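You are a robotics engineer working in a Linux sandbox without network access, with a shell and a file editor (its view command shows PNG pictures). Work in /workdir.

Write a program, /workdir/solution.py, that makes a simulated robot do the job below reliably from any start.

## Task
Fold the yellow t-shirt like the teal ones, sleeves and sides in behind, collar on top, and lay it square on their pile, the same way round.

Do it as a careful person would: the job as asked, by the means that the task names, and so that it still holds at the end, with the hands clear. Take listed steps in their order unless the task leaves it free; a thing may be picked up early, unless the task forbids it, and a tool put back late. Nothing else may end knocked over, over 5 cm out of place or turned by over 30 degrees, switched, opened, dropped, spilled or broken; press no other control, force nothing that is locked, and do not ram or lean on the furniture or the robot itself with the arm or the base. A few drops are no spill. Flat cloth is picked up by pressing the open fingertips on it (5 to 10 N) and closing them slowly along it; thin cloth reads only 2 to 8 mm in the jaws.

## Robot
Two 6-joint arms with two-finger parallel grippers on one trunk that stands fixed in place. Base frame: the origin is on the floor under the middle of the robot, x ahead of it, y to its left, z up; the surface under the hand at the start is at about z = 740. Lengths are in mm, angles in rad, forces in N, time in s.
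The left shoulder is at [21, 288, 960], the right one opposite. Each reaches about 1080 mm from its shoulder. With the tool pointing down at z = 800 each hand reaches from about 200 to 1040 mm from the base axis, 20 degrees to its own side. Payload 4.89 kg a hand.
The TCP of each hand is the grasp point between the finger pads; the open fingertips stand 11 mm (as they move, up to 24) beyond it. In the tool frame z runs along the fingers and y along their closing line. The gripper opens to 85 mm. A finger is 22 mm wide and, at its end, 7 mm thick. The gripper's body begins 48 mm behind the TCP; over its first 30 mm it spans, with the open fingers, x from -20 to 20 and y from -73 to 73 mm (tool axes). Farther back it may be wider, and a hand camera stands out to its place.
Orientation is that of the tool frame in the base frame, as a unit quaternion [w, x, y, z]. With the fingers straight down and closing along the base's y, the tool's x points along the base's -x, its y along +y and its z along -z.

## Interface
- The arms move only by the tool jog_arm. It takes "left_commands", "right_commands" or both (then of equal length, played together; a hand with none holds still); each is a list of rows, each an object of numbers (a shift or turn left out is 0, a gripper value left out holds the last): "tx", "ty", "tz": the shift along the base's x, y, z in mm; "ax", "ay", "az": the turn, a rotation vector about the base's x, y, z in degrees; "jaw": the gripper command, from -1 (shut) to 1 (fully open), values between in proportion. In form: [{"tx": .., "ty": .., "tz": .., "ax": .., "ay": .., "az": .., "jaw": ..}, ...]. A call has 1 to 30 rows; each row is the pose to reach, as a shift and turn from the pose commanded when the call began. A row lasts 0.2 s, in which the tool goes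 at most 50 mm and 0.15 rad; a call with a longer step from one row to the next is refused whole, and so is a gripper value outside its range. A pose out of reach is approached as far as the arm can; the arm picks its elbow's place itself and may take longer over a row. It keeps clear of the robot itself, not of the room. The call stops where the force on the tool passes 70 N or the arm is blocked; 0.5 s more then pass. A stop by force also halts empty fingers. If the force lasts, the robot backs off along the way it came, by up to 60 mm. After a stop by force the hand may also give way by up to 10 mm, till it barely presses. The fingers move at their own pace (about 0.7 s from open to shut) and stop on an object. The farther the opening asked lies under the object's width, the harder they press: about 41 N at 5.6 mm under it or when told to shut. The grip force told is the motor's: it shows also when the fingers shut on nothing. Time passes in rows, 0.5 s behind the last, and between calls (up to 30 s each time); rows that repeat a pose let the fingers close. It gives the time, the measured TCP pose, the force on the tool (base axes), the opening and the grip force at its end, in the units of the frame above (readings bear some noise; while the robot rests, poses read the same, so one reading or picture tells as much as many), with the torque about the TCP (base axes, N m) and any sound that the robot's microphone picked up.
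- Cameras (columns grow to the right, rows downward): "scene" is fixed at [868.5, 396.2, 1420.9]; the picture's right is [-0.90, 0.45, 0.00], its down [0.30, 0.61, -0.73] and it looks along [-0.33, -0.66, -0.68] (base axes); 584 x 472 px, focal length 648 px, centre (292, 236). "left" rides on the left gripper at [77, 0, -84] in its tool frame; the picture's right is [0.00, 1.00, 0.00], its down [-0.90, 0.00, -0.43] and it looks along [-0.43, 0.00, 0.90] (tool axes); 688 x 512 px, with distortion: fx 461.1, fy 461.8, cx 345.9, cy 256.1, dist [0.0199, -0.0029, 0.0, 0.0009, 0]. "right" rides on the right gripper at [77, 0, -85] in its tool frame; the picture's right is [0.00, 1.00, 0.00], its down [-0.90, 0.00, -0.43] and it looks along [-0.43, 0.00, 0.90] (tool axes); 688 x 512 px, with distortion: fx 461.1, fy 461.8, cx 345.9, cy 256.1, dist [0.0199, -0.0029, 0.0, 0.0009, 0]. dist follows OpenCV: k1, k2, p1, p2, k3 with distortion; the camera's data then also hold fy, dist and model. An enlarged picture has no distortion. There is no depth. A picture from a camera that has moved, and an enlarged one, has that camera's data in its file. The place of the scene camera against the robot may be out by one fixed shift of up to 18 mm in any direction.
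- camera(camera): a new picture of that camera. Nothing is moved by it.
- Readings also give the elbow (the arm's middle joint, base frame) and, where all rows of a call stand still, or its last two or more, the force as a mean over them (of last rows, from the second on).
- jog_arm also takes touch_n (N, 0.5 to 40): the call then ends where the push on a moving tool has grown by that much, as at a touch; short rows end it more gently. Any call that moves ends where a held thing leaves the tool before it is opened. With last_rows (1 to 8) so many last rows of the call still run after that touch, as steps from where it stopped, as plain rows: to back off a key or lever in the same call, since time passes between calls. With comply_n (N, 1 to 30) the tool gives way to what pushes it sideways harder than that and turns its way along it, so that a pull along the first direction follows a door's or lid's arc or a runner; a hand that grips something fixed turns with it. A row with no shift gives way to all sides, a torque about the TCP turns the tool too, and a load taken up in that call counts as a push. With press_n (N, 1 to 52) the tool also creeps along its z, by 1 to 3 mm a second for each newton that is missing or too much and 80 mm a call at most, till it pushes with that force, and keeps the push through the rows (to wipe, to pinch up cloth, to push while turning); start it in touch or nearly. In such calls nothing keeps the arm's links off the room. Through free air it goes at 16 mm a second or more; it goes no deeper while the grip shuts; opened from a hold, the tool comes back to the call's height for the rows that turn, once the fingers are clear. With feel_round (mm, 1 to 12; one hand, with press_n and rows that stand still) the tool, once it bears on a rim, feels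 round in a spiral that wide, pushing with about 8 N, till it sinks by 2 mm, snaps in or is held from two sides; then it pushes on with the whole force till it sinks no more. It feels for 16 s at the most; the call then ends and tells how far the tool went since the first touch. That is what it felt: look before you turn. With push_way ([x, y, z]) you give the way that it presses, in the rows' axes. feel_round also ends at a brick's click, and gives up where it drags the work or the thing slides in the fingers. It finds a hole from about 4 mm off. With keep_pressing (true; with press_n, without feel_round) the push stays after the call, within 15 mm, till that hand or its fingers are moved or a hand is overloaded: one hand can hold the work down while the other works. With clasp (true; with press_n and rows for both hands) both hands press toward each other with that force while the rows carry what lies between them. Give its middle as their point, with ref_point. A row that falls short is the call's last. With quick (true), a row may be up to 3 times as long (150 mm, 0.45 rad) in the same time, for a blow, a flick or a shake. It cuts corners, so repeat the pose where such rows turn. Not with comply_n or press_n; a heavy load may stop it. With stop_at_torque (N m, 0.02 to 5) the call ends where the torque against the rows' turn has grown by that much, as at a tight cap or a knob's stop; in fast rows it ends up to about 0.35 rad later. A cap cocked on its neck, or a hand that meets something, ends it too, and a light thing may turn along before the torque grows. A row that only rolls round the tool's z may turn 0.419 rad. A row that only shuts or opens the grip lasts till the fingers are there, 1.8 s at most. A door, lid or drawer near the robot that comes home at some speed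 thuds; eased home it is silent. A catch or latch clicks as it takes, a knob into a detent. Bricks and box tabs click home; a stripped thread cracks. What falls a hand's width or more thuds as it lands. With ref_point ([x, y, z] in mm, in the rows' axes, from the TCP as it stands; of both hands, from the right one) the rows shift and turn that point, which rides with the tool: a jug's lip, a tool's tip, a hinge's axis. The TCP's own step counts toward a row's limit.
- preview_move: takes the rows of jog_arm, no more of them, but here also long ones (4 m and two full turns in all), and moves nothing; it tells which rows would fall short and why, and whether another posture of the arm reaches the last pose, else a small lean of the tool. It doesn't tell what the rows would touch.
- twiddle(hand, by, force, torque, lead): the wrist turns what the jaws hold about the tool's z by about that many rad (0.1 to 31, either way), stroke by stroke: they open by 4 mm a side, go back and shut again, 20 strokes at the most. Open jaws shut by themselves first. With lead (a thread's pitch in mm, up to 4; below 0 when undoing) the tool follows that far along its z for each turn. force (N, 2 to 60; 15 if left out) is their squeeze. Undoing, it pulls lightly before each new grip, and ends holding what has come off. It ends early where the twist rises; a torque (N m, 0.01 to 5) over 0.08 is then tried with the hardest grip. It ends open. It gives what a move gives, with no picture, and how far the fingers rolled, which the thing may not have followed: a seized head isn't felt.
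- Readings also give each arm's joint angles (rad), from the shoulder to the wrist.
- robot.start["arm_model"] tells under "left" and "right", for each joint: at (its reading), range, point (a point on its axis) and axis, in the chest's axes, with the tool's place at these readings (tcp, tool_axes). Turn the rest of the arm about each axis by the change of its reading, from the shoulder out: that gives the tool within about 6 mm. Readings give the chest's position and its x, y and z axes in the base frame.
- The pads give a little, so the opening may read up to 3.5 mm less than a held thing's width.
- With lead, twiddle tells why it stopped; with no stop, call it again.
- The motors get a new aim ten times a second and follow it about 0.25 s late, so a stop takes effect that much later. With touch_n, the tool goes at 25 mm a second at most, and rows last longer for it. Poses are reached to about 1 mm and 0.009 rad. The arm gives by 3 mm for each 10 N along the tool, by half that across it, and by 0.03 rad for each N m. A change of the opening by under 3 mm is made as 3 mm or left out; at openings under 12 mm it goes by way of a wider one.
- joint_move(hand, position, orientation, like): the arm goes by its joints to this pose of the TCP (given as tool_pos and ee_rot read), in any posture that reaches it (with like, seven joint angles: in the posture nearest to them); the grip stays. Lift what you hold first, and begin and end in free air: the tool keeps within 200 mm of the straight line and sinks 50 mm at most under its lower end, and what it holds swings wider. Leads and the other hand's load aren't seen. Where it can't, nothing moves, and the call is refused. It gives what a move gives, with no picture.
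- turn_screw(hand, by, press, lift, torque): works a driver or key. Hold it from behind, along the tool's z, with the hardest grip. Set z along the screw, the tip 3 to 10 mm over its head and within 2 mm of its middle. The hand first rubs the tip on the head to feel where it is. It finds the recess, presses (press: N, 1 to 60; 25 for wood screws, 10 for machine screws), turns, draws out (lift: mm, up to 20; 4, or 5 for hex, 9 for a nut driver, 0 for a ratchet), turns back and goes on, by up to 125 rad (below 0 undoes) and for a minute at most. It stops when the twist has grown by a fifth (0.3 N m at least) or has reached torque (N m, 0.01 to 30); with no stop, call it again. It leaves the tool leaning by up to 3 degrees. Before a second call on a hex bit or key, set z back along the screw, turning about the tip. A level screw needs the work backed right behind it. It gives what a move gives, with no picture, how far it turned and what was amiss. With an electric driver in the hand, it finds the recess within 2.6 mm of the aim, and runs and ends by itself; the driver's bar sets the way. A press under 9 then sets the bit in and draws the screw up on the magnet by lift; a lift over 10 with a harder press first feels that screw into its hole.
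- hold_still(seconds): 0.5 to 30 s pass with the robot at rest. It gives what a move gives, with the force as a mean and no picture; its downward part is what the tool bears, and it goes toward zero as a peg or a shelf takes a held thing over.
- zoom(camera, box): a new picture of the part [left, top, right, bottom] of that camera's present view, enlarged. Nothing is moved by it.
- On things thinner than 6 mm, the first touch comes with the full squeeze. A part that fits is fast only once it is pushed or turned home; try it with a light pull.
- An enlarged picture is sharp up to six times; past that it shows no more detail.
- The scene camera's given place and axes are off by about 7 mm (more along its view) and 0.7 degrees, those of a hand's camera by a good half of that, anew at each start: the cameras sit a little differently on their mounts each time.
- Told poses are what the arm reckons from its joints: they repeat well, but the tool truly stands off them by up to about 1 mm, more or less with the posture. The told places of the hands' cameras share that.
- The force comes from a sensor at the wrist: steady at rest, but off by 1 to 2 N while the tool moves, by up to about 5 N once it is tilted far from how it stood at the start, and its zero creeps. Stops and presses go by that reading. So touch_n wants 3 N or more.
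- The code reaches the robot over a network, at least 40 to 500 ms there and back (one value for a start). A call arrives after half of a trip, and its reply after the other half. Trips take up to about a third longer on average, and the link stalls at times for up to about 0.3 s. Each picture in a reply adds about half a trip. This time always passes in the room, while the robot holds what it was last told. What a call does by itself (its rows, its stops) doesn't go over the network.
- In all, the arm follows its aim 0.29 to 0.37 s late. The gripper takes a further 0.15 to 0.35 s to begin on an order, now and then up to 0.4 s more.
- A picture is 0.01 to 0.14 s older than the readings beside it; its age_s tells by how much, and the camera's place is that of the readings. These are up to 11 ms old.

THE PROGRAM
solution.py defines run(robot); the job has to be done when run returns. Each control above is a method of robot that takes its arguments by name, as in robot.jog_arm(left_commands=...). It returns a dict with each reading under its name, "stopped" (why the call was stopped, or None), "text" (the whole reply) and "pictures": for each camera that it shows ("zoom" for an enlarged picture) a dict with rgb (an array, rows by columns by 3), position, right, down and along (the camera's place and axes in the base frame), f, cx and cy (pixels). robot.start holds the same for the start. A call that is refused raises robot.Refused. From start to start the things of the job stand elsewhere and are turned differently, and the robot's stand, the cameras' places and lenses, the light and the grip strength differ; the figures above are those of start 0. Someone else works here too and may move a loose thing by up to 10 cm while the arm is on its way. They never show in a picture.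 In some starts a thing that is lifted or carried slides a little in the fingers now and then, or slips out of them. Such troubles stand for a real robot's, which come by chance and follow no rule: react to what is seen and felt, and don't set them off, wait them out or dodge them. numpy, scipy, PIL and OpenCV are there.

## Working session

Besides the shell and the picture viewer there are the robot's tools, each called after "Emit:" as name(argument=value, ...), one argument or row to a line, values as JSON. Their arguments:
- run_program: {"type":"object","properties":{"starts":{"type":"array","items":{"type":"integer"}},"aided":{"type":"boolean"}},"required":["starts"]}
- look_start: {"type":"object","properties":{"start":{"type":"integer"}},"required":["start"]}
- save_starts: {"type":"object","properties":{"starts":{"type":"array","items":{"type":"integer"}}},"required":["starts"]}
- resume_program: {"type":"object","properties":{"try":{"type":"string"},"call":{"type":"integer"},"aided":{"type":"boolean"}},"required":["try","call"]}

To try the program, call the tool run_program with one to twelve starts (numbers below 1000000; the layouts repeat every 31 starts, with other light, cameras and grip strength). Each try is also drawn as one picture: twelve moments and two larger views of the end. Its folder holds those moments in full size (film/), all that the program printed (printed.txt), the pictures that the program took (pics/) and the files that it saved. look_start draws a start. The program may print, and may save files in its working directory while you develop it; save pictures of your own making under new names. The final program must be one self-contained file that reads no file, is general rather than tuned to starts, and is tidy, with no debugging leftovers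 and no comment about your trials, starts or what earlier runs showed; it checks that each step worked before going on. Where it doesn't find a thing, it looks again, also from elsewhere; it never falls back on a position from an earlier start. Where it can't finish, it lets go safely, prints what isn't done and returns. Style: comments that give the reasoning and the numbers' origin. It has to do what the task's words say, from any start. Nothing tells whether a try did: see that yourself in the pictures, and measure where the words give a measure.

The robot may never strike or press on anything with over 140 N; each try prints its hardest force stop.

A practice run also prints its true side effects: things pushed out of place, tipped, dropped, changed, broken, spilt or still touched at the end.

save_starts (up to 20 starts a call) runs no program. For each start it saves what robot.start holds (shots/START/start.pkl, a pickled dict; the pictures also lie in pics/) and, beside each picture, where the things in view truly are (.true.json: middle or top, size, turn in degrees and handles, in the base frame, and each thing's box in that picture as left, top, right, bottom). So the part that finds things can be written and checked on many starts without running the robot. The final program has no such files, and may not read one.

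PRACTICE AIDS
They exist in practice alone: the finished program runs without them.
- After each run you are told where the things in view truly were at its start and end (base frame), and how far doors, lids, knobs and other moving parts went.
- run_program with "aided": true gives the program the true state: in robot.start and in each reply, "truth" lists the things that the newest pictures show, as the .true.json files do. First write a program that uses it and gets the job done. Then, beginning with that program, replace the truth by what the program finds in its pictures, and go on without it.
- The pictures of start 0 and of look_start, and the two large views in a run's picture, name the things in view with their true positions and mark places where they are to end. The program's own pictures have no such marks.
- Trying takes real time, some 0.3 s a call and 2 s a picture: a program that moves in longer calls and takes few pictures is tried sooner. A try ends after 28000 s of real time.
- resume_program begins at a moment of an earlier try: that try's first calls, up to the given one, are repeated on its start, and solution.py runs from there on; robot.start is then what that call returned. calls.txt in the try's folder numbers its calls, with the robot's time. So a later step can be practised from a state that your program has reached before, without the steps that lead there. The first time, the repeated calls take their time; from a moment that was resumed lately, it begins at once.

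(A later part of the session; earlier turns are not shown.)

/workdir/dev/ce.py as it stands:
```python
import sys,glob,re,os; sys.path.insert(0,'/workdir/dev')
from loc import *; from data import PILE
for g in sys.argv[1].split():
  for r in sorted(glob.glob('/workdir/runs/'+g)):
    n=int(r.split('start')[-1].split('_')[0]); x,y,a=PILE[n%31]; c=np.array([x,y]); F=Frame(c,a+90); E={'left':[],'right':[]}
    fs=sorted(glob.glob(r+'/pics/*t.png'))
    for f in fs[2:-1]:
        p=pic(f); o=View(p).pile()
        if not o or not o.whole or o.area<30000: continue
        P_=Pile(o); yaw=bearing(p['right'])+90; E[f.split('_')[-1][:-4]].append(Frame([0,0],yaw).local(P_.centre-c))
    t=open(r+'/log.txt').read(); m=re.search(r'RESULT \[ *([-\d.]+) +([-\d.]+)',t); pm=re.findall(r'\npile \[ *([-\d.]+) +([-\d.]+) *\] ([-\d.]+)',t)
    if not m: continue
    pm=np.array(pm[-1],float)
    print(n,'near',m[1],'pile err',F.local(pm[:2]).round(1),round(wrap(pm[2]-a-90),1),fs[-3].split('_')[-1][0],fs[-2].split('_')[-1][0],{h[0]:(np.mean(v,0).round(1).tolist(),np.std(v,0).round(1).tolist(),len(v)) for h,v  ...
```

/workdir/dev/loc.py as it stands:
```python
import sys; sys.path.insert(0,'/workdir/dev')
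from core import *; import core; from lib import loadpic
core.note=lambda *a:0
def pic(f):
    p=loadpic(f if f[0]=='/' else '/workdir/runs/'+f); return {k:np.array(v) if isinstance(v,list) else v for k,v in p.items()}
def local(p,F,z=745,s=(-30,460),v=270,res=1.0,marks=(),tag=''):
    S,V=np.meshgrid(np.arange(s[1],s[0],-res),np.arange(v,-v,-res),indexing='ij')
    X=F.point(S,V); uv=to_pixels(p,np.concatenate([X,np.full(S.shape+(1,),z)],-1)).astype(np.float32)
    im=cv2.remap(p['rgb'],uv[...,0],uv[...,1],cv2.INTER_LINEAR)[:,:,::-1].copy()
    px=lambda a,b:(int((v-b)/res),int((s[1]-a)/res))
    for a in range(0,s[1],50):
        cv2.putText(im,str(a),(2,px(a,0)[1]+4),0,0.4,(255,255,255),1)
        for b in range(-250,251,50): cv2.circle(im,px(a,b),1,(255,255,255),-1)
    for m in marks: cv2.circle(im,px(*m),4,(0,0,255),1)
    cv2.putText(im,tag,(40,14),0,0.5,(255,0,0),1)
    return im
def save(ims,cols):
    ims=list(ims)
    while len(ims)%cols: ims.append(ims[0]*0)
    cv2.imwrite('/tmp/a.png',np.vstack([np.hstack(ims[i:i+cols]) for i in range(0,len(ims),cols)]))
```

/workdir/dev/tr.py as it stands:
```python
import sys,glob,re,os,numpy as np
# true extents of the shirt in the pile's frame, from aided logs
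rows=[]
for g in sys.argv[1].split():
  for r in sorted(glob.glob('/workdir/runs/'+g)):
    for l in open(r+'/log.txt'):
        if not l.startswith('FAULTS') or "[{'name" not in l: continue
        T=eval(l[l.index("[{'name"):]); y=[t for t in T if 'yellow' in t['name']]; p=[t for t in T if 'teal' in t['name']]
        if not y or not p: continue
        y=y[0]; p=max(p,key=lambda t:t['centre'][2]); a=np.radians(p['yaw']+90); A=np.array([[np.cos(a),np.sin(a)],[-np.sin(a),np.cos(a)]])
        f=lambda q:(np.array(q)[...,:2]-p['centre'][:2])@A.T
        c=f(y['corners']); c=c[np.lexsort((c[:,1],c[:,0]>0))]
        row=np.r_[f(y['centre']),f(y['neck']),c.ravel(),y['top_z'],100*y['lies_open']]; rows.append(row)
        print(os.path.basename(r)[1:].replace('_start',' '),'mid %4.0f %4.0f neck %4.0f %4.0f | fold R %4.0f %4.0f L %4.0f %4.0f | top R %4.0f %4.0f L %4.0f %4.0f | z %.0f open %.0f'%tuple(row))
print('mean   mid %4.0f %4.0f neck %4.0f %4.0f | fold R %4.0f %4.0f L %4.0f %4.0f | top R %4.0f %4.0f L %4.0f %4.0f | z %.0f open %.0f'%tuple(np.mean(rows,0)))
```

```bash
cd /workdir; python dev/sum.py "029*"; python dev/tr.py "029*"; grep -h "^align\|^neck" runs/029*/log.txt | cut -c1-120; python dev/ce.py "029*" | cut -c1-50; python dev/res2.py "029*" 6
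```

```text
29 374 O 520 S^ 
      flat -4..406 one 94,95/149 strip -13..401 88,90/86,83 pack fold@225 len 215 w176 => 4..238 len 234 w 174-188 mid 1,8 col 22.0 []
29 388 O 512 S^ 
      flat -8..408 one 94,95/153 strip -25..401 86,88/84,83 pack fold@224 len 217 w173 => -1..223 len 224 w 168-179 mid 3,7 col 18.0 []
29 390 O 503 S^ 
      flat -7..402 one 87,88/153 strip -24..396 82,86/78,80 pack fold@225 len 214 w166 => -1..231 len 232 w 164-171 mid 1,7 col 16.0 ["size differs from "] FETCH O 446 S^ 
      flat -6..431 one 87,87/148 strip -15..427 82,90/81,81 pack fold@231 len 222 w180 => 0..233 len 233 w 178-201 mid -1,2 col 12.0 []
29 392 O 472 S^ 
      flat -10..394 one 84,86/150 strip -22..389 80,82/82,82 pack fold@218 len 206 w170 => -5..221 len 226 w 166-179 mid -1,10 col 30.0 [collar is not in the middle] FETCH O 456 O 433 O 465 O 413 O 446 O 412 O 455 O 407 O FETCH O 506 Sv S^ swap S^ 
      flat -11..379 one 93,92/149 strip -17..374 86,88/79,82 pack fold@225 len 216 w176
29 393 O 499 S^ 
      flat -11..438 one 95,96/154 strip -18..431 91,95/83,86 pack fold@234 len 221 w191 => 1..218 len 217 w 174-191 mid -2,0 col 0.0 []
29 394 O 513 S^ 
      flat -8..409 one 83,80/150 strip -39..403 75,78/82,85 pack fold@226 len 220 w168 => -2..226 len 228 w 163-181 mid -2,4 col 4.0 []
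29 397 O 513 S^ 
      flat -4..411 one 93,92/150 strip -37..405 88,91/79,92 pack fold@229 len 217 w181 => -7..223 len 230 w 173-187 mid 4,2 col 6.0 []
29 398 O 463 S^ 
      flat -4..411 one 92,86/150 strip -11..410 91,87/81,87 pack fold@228 len 215 w181 => 4..234 len 230 w 178-204 mid 1,2 col 4.0 []
29 399 O 516 S^ 
      flat -9..401 one 93,93/149 strip -26..394 86,89/85,80 pack fold@224 len 215 w172 => -12..226 len 238 w 176-188 mid 0,14 col 22.0 [something sticks out] FETCH O 483 Sv p p p <a move fell short: out of > Sv p p p <a move fell short: out of > Sv p p p <a move fell short: out of > Sv p p p <a move fell short: out of > Sv swap S^ <a pinch took too little cl> S^ Sv Sv Sv 
      flat -9..403 one 91,89/147 strip -19..400 83,85/78,84 pack fold@230 len 219 w168 => -7..238 len 245 w 173-184 mid 2,21 col 46.0 [something sticks out, collar is not in the middle] FETCH O 451
29 400 O 514 S^ 
      flat -1..418 one 81,89/150 strip -26..412 77,89/85,82 pack fold@229 len 220 w173 => -2..230 len 232 w 174-183 mid -1,4 col 12.0 []
29 401 O 508 S^ 
      flat -2..410 one 92,89/150 strip -20..405 86,86/92,91 pack fold@226 len 216 w178 => -2..228 len 230 w 182-190 mid 1,3 col 4.0 []
29 402 O 471 S^ 
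      flat -5..412 one 90,92/155 strip -35..403 84,88/83,86 pack fold@226 len 218 w177 => -5..226 len 231 w 170-182 mid 1,7 col 14.0 []
29 374 mid   -5    2 neck  116   21 | fold R  -95  -84 L  -96   81 | top R  108  -69 L  101   98 | z 820 open 28
29 388 mid  -13    2 neck  101   15 | fold R -106  -77 L -102   84 | top R   98  -63 L   94   93 | z 821 open 26
29 390 mid   -8    1 neck  112   14 | fold R  -95  -83 L -104   71 | top R  109  -61 L  106   85 | z 823 open 25
29 390 mid   -7    2 neck  117   14 | fold R  -96  -88 L -103   79 | top R   82  -92 L   95   87 | z 826 open 28
29 392 mid  -18    3 neck   98   26 | fold R -104  -79 L -109   81 | top R   95  -62 L   82   95 | z 820 open 26
29 393 mid   -6    0 neck  104   -7 | fold R  -99  -90 L -104   83 | top R   94  -93 L   96   88 | z 816 open 28
29 394 mid  -10    1 neck  104    7 | fold R -102  -83 L  -99   74 | top R   97  -70 L   85   94 | z 817 open 25
29 397 mid  -15    2 neck  105    2 | fold R -105  -87 L -112   83 | top R   94  -76 L   90   88 | z 818 open 27
29 398 mid   -5    5 neck  107   -5 | fold R  -95  -84 L -102   88 | top R   93  -88 L   92   94 | z 818 open 28
29 399 mid  -17    8 neck  101   22 | fold R -103  -86 L -111   78 | top R   94  -66 L   88  100 | z 820 open 27
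29 399 mid  -14    7 neck  112   11 | fold R -106  -67 L  -98   71 | top R  118  -52 L   75  102 | z 833 open 25
29 400 mid   -8    0 neck  110    8 | fold R -106  -85 L  -95   82 | top R   95  -82 L   94   94 | z 824 open 26
29 401 mid  -10    3 neck  107    3 | fold R -100  -84 L -102   84 | top R  104  -73 L   92   90 | z 817 open 27
29 402 mid  -12    3 neck  107    8 | fold R -103  -84 L -108   76 | top R  106  -69 L   86   96 | z 820 open 27
mean   mid  -11    3 neck  107   10 | fold R -101  -83 L -103   80 | top R   99  -73 L   91   93 | z 821 open 27
align left [ 0.24 -0.27 ] [-1.43  5.63] [True, True, True] [ 618.  -84. 1196. -129.   25.    6.]
align right [-0.29  0.31] [-2.00  3.94] [True, True, True] [ 728. -171. 1192.  -67.   -4.   20.]
neck [140.62] 0.11
align left [ 0.08 -0.14] [-3.22 -4.21] [True, True, True] [ 656.   38. 1194. -120.   19.   13.]
align right [-0.29  0.07] [ 3.56 -0.74] [True, True, True] [ 686.  -55. 1194.  -57.   -3.   23.]
neck [148.04] 0.91
align left [-0.15 -0.17] [-1.15 -6.18] [True, True, True] [ 7.53e+02  2.80e+02  1.19e+03 -9.90e+01  1.00e+00  2.10e+01]
align right [0.43 0.23] [-0.76  2.33] [True, True, True] [ 629.  146. 1200.  -43.   -0.   30.]
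neck [147.49] 0.55
neck [93.93] -0.36
align left [0.05 0.02 ] [-1.16  2.38] [True, True, True] [ 598.  -65. 1192. -129.   16.   13.]
align right [-0.07 -0.17] [-4.51 -1.68] [True, True, True] [ 677.  -71. 1192.  -58.  -13.   16.]
neck [136.48] 2.17
neck [135.85] 1.28
align left [ 0.16 -0.20] [ 1.54 -1.39] [True, True, True] [ 770.  376. 1192.  -91.   -2.   21.]
align right [ 0.03 -0.03 ] [-3.45  5.88 ] [True, True, True] [ 618.  194. 1205.  -40.    2.   35.]
neck [140.70] 0.95
align left [ 0.06 -0.22] [-4.72   2.67] [True, True, True] [ 718.  -60. 1196. -124.   25.    8.]
align right [0.16 0.37] [ 2.23 -0.95] [True, True, True] [ 776. -168. 1194.  -68.    2.   23.]
neck [134.56] 1.02
align left [0.36 0.05] [ 3.19 -5.28] [True, True, True] [ 690.   40. 1194. -118.   19.   13.]
align right [-0.65  0.11] [-5.33 -1.59] [True, True, True] [ 726.  -45. 1194.  -58.   -2.   23.]
neck [141.35] 0.70
align left [-0.08  0.22] [-7.53  1.47] [True, True, True] [ 722.  166. 1194. -108.   16.   16.]
align right [-0.17  0.06] [-3.35  2.09] [True, True, True] [ 719.   70. 1196.  -51.   -0.   26.]
neck [137.27] -0.44
align left [0.23 0.03] [ 2.18 -3.58] [True, True, True] [ 672.  137. 1192. -112.   11.   18.]
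align right [0.14 0.05] [0.78 2.02] [True, True, True] [ 638.   44. 1196.  -49.   -2.   26.]
neck [150.16] 0.73
neck [235.62] 0.0
align left [ 0.00 -0.20] [-0.98  3.34] [True, True, True] [ 592.  -95. 1196. -131.   26.    5.]
align right [0.14 0.16] [-4.96  0.41] [True, True, True] [ 697. -198. 1192.  -68.   -4.   20.]
neck [145.51] 0.46
align left [-0.35 -0.01] [5.27  0.55] [True, True, True] [ 640.   17. 1194. -122.   19.   12.]
align right [0.09 0.04] [1.69 3.26] [True, True, True] [ 686.  -70. 1194.  -58.   -2.   23.]
neck [141.22] 0.35
align left [ 0.09 -0.12] [-1.79  1.15] [True, True, True] [ 659.   15. 1194. -121.   19.   12.]
align right [-0.84 -0.18] [-1.16  0.65] [True, True, True] [ 692.  -70. 1194.  -58.   -2.   23.]
neck [146.28] 1.22
374 near 4. pile err [-1.3 -0.2] 0.8 l l {'l': ([3
388 near -1. pile err [-0.4  0.4] -0.1 r l {'l': (
390 near -1. pile err [-2. -0.] 0.6 l l {'l': ([-5
392 near -5. pile err [-0.8  0.1] 1.2 r r {'l': ([
393 near 1. pile err [-1.9 -0.4] 0.3 r l {'l': ([0
394 near -2. pile err [-1.4  3.1] 0.5 r l {'l': ([
397 near -7. pile err [-2.6  0.5] 0.7 r l {'l': ([
398 near 4. pile err [-1.3  2.4] -0.4 r l {'l': ([
399 near -12. pile err [-1.2  1. ] 0.5 l l {'l': (
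400 near -2. pile err [-0.4  0.6] -0.1 r l {'l': (
401 near -2. pile err [-0.8  1.2] 1.0 r l {'l': ([
402 near -5. pile err [-2.2  1.7] 0.5 r l {'l': ([
```

View /tmp/a.png

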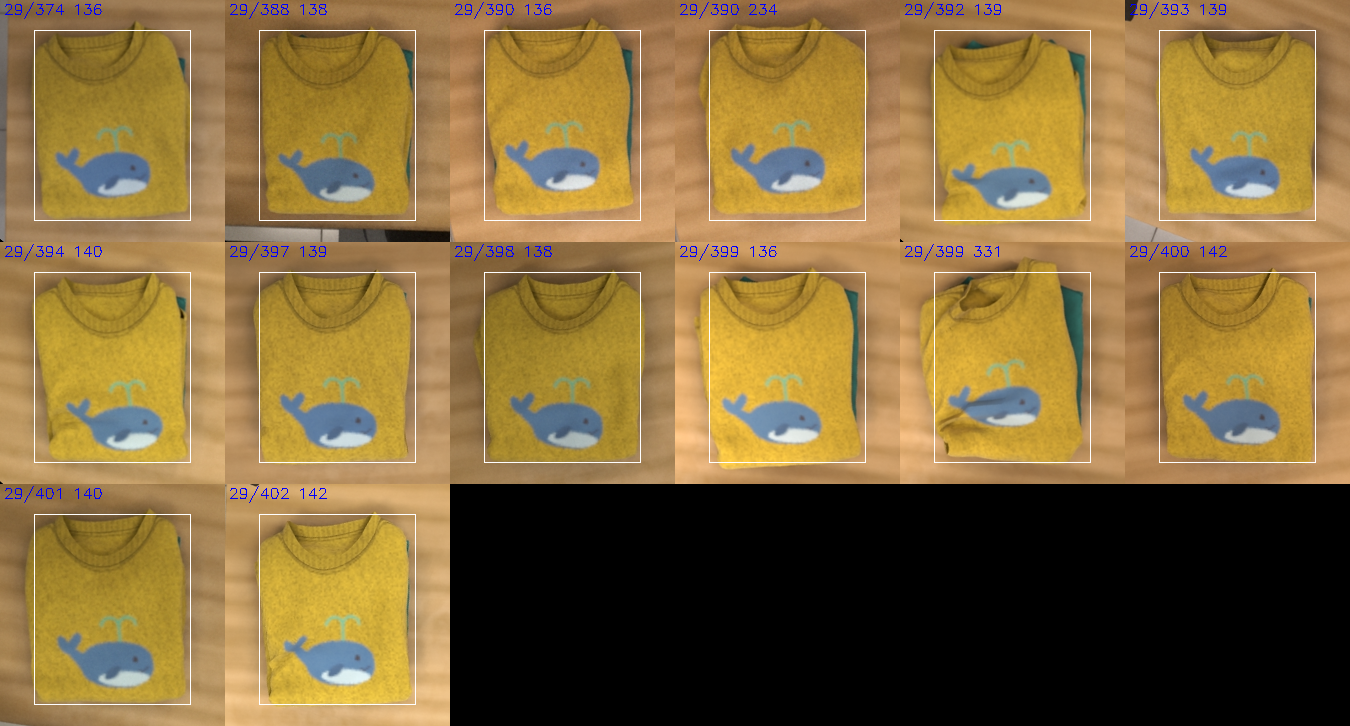

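```bash
cd /workdir && grep -v "hem?\|effort" runs/029_start399/log.txt | awk '/^RESULT/{c++} c>=1' | cut -c1-260 | sed -n '1p;20,62p'
```

```text
RESULT [-12. 226.] [[81.0, 88.0, 91.0, 92.0, 95.0, 98.0, 100.0, 101.0, 102.0, 106.0, 108.0, 101.0], [89.0, 88.0, 85.0, 80.0, 78.0, 78.0, 78.0, 78.0, 79.0, 81.0, 80.0, 77.0]] [ -7.   1.   3. -16.  12.  -7.] size 7 -14 5 collar 22.0 print 2472.04 teal None
   jog 331.0 l [ 726   81 1102   13    0    0] F[-0.3, 0.3, -0.8] w3.5 r [ 352   -9 1102   13    0    0] F[-0.3, 0.2, -0.2] w3.2 
   jog 334.0 l [ 774   91 1102   13    0    0] F[-2.7, 0.0, -0.7] w3.5 r [ 305  -20 1102   13    0    0] F[1.9, 1.0, 0.0] w3.2 stopped in row 4 (right hand): the force on the tool changed by as much as was asked; the commanded pose now lies on the row's line, 
stretch 384.46 482.81
   jog 339.2 l [776  -9 754  20   0   0] F[-0.4, 0.6, -0.2] w3.5 r [ 352 -164  754   20    0    0] F[0.0, 0.5, -0.1] w2.9 
   jog 340.4 l [776  -9 754  20   0   0] F[0.1, 0.5, 0.1] w23.7 r [ 351 -164  754   20    0    0] F[-0.1, 0.6, 0.0] w22.7 
   jog 341.6 l [776  -9 813  20   0   0] F[-0.2, 0.4, -0.7] w23.7 r [ 352 -164  814   20    0    0] F[-0.2, -0.1, -0.7] w23.2 
held True
   jog 345.2 l [ 515   53 1195  -39  -13   10] F[-0.4, 1.9, -0.1] w85.1 r [ 490 -601 1030  -20    0    0] F[-0.5, 0.1, -0.3] w84.8 
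shirt [555.   2.] 83584 True
body [295. 289. 283. 278. 271. 264. 259. 253. 255. 252. 246. 241. 234. 226. 219. 214. 209.] ((3.94), (395.35)) 83584.35
SPREAD [386. -32. 740. 258. 268.   0.] face up False
plan 763 -9 {'left': [[359, -163, 740, -82, 2, -16], [787, -38, 754, -181, -10, -10]], 'right': [[414, 99, 740, 78, -8, -39], [738, -316, 754, -100, -20, 3]]}
preview right hand would fall short: row 6, 7, 8 (row 6: the arm would meet the other arm; short by 98.0 mm and 0.24 rad; another posture of the arm reaches 
preview right hand would fall short: row 7, 8, 9 (row 7: the arm would meet the other arm; short by 97.0 mm and 0.24 rad; another posture of the arm reaches 
preview left hand would fall short: row 6, 7, 8 (row 6: the arm would meet the other arm; short by 149.0 mm and 0.29 rad; another posture of the arm reaches 
way 11 -66
   jog 362.0 l [394  39 873 -55   2 -12] F[0.0, -0.1, -0.4] w30.1 r [433 -85 871  52  -6 -29] F[-1.0, 0.4, -0.6] w29.6  ('left hand out of reach, approached as far as the arm can', 'row 28 (row 28: the arm would meet the other arm; short by 35.0 mm and 0.07 ra
SETBACK a move fell short: out of reach
way 0 -6
   jog 365.8 l [ 520   32 1199  -40   -8    7] F[0.1, 1.0, -0.5] w85.1 r [ 490 -600 1030  -20    0    0] F[-0.5, -0.1, 0.5] w85.1 
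shirt [555.   2.] 83518 True
body [294. 287. 282. 277. 270. 263. 258. 252. 255. 252. 246. 239. 233. 225. 218. 213. 209.] ((2.77), (395.74)) 83518.48
SPREAD [387. -33. 740. 258. 270.   0.] face up False
plan 793 -11 {'left': [[360, -165, 740, -82, 2, -16], [787, -38, 754, -181, 0, 0]], 'right': [[414, 99, 740, 78, -8, -39], [738, -316, 754, -100, -20, 3]]}
preview right hand would fall short: row 6, 7, 8 (row 6: the arm would meet the other arm; short by 97.0 mm and 0.24 rad; another posture of the arm reaches 
preview right hand would fall short: row 7, 8, 9 (row 7: the arm would meet the other arm; short by 97.0 mm and 0.24 rad; another posture of the arm reaches 
preview left hand would fall short: row 6, 7, 8 (row 6: the arm would meet the other arm; short by 72.0 mm and 0.14 rad; another posture of the arm reaches th
way 11 -65
   jog 382.8 l [395  39 872 -55   2 -11] F[-0.1, 0.0, -0.5] w30.4 r [434 -84 872  52  -6 -29] F[-0.7, 0.4, -0.5] w30.4  ('left hand out of reach, approached as far as the arm can', 'row 28 (row 28: the arm would meet the other arm; short by 36.0 mm and 0.08 ra
SETBACK a move fell short: out of reach
way 0 -7
   jog 386.4 l [ 521   32 1199  -40   -8    7] F[-0.1, 1.5, -0.3] w85.1 r [ 490 -601 1030  -20    0    0] F[0.4, 0.3, -0.5] w85.1 
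shirt [554.   3.] 83571 True
body [294. 288. 283. 278. 271. 264. 258. 252. 255. 252. 246. 240. 234. 226. 219. 214. 210.] ((3.61), (396.23)) 83570.72
SPREAD [386. -32. 740. 258. 269.   0.] face up False
plan 827 -11 {'left': [[359, -163, 740, -82, 2, -16], [787, -38, 754, -181, 0, 0]], 'right': [[413, 100, 740, 78, -8, -39], [738, -316, 754, -100, -20, 3]]}
preview right hand would fall short: row 6, 7, 8 (row 6: the arm would meet the other arm; short by 97.0 mm and 0.24 rad; another posture of the arm reaches 
preview right hand would fall short: row 7, 8, 9 (row 7: the arm would meet the other arm; short by 97.0 mm and 0.24 rad; another posture of the arm reaches 
preview left hand would fall short: row 6, 7, 8 (row 6: the arm would meet the other arm; short by 71.0 mm and 0.14 rad; another posture of the arm reaches th
way 11 -66
   jog 403.4 l [394  41 873 -55   2 -11] F[-0.1, 0.2, -0.8] w30.4 r [433 -84 871  53  -6 -29] F[-0.7, 0.1, -0.2] w30.4  ('left hand out of reach, approached as far as the arm can', 'row 28 (row 28: the arm would meet the other arm; short by 36.0 mm and 0.08 ra
SETBACK a move fell short: out of reach
way 0 -5
```

```bash
cd /workdir && cat dev/seq2.py; python dev/seq2.py 029 "[399]" 300 6 137
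```

```text
import sys,glob,cv2,re,numpy as np,os; sys.path.insert(0,'/workdir/dev')
from loc import *
# seq2.py PREFIX starts width cols: the pictures that OPEN and SPREAD were chosen from, with the grips
w=int(sys.argv[3]); cols=int(sys.argv[4]); ims=[]
for n in eval(sys.argv[2]):
    r=sorted(glob.glob(f'/workdir/runs/{sys.argv[1]}*_start{n}'))[-1]; row=[]
    Q=[(f,pic(f)) for f in sorted(glob.glob(r+'/pics/*t.png'))[10:]]; Q=[(f,p,View(p).shirt()) for f,p in Q]; Q=[q for q in Q if q[2]]
    L=open(r+'/log.txt').read().split('\n'); first=True
    for i,l in enumerate(L):
        if l.startswith('shirt'): c=np.array(re.findall(r'-?\d+',l)[:3],float)
        if l.startswith(('OPEN','SPREAD')):
            f,p,sh=min(Q,key=lambda q:abs(q[2].area-c[2])+100*norm(q[2].centre-c[:2]))
            if int(os.path.basename(f)[:3])<int((sys.argv+[50])[5]): continue
            X,Y=np.meshgrid(c[0]-np.linspace(-290,290,w),c[1]-np.linspace(-290,290,w),indexing='ij')
            uv=to_pixels(p,np.stack([X,Y,0*X+745],-1)).astype(np.float32)
            im=cv2.remap(cv2.GaussianBlur(p['rgb'],(0,0),0.7),uv[...,0],uv[...,1],cv2.INTER_LINEAR)[:,:,::-1].copy()
            pl=[m for m in L[i:i+3] if m.startswith('plan')]
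            if pl:
                for h,v in eval(pl[0][pl[0].index('{'):]).items(): cv2.circle(im,(int((c[1]-v[0][1]+290)*w/580),int((c[0]-v[0][0]+290)*w/580)),4,(0,0,255),2)
            cv2.putText(im,f'{n} {os.path.basename(f)[:3]} {l[0]}',(3,14),0,0.45,(255,0,0),1); row.append(im)
    ims+=row+[row[0]*0]*(-len(row)%cols) if row else []
save(ims,cols)
```

View /tmp/a.png

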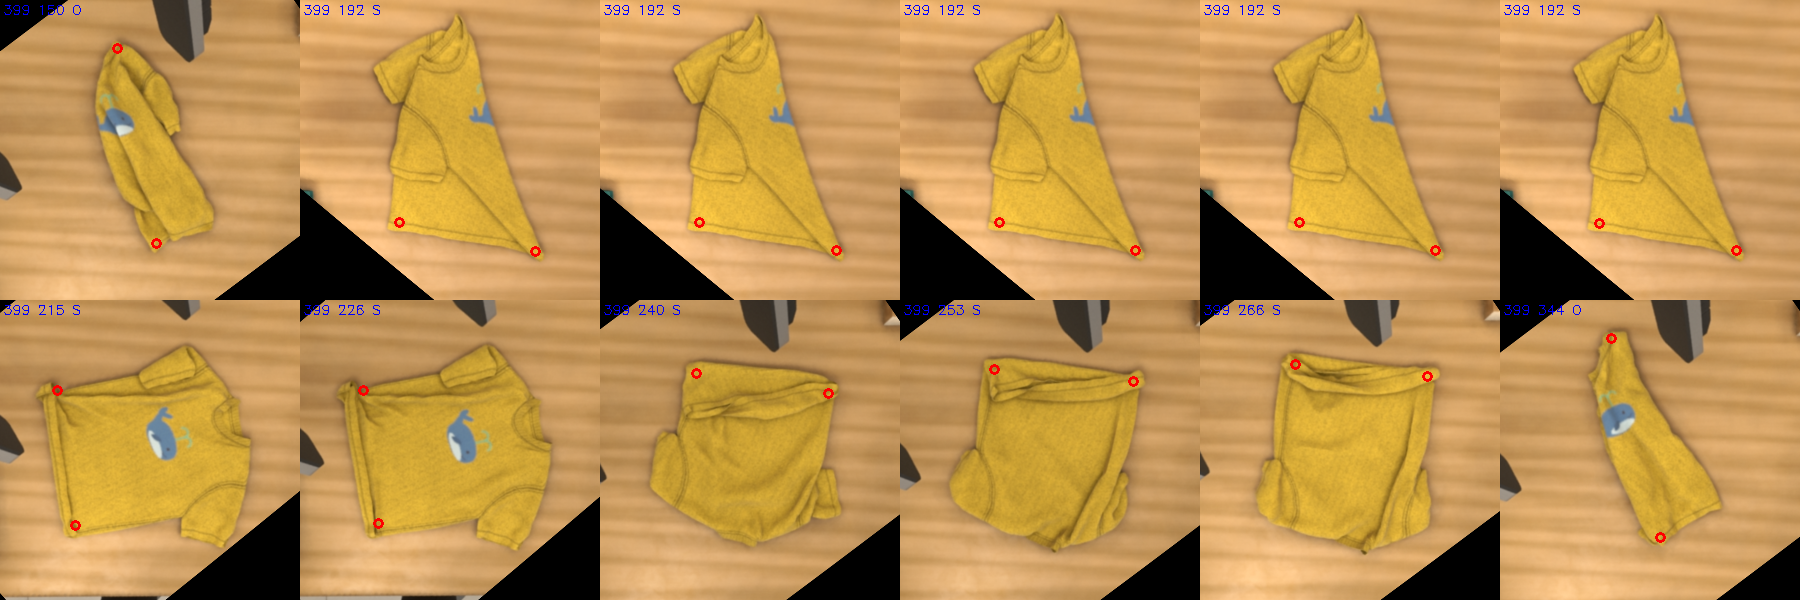

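```bash
cd /workdir && python dev/seq2.py 029 "[392]" 300 6 140; cp /tmp/a.png /tmp/b.png; python dev/st2.py 029 "[399,392]"; grep -h "^body\|^sleeves\|^neck\|^SPREAD\|^plan" runs/029_start399/log.txt | tail -24 | cut -c1-200
```

```text
SPREAD [386. -33. 740. 259. 269.   0.] face up False
plan 81 45 {'left': [[413, 99, 740, -101, 0, 0], [324, 98, 754, 10, 0, 0]], 'right': [[360, -165, 740, -101, 0, 0], [602, 147, 754, 10, 0, 0]]}
SPREAD [461.  98. 740.   7. 261.   0.] face up True
plan 0 46 {'left': [[591, 115, 740, 7, 0, 0], [727, 22, 754, 80, -20, 3]], 'right': [[331, 82, 740, 7, 0, 0], [678, -256, 754, 80, -20, 3]]}
SPREAD [460.  92. 740.   7. 258.   0.] face up True
plan 0 46 {'left': [[589, 107, 740, 7, 0, 0], [726, 18, 754, 80, -20, 3]], 'right': [[332, 77, 740, 7, 0, 0], [678, -252, 754, 80, -20, 3]]}
body [292. 293. 293. 290. 289. 287. 288. 288. 289. 289. 290. 320. 323. 345. 351. 356. 358.] ((-20.34), (330.32)) 98880.05
SPREAD [ 680. -133.  740.   81.  257.    0.] face up False
plan 0 46 {'left': [[699, -6, 740, 81, 0, 0], [727, 22, 754, 80, -20, 3]], 'right': [[661, -261, 740, 81, 0, 0], [678, -256, 754, 80, -20, 3]]}
body [305. 306. 305. 305. 305. 306. 306. 305. 303. 301. 299. 297. 295. 294. 293. 308. 316.] ((-7.80), (357.22)) 103170.74
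SPREAD [ 697. -112.  740.   85.  271.    0.] face up False
plan 0 46 {'left': [[709, 22, 740, 85, 0, 0], [727, 22, 754, 80, -20, 3]], 'right': [[685, -247, 740, 85, 0, 0], [678, -256, 754, 80, -20, 3]]}
body [299. 300. 299. 300. 300. 300. 300. 301. 301. 301. 300. 299. 297. 295. 291. 287. 286.] ((-3.97), (369.01)) 105356.10
SPREAD [ 696. -128.  740.   85.  258.    0.] face up False
plan 0 46 {'left': [[707, 0, 740, 85, 0, 0], [727, 22, 754, 80, -20, 3]], 'right': [[684, -256, 740, 85, 0, 0], [678, -256, 754, 80, -20, 3]]}
body [306. 309. 310. 310. 310. 309. 308. 309. 308. 308. 306. 305. 303. 300. 297. 294. 294.] ((-0.47), (384.20)) 116338.93
neck [235.62] 0.0
sleeves [(174.68), (173.93)]
plan 83 35 {'right': [[697, -243, 740, 0, -8, 0], [698, -144, 760, 0, 0, -28]], 'left': [[480, -258, 740, 0, 8, 0], [481, -142, 760, 0, 0, -31]]}
plan 28 43 {'right': [[712, 28, 740, 0, 0, 0], [712, -71, 760, 0, 0, 28]], 'left': [[447, 50, 740, -180, 0, 0], [447, -77, 760, -180, 0, 28]]}
plan 123 43 {'right': [[725, -156, 740, 90, 0, 8], [415, -155, 766, 90, 28, 0]], 'left': [[737, -49, 740, -90, 0, -16], [403, -48, 766, -90, 20, -20]]}
plan 159 41 {'left': [[542, -36, 757, -85, -25, -10], [288, 398, 804, -84, -20, 20]], 'right': [[552, -158, 757, 95, -27, 6], [302, 277, 804, 96, 30, 30]]}
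plan 88 6 {'left': [[418, 360, 787, -9, 0, 0], [721, 2, 758, -9, 0, 0]]}
plan 40 44 {'left': [[787, -9, 740, 14, 0, 0], [773, -11, 754, 20, 0, 0]], 'right': [[402, -104, 740, 14, 0, 0], [355, -163, 754, 20, 0, 0]]}
```

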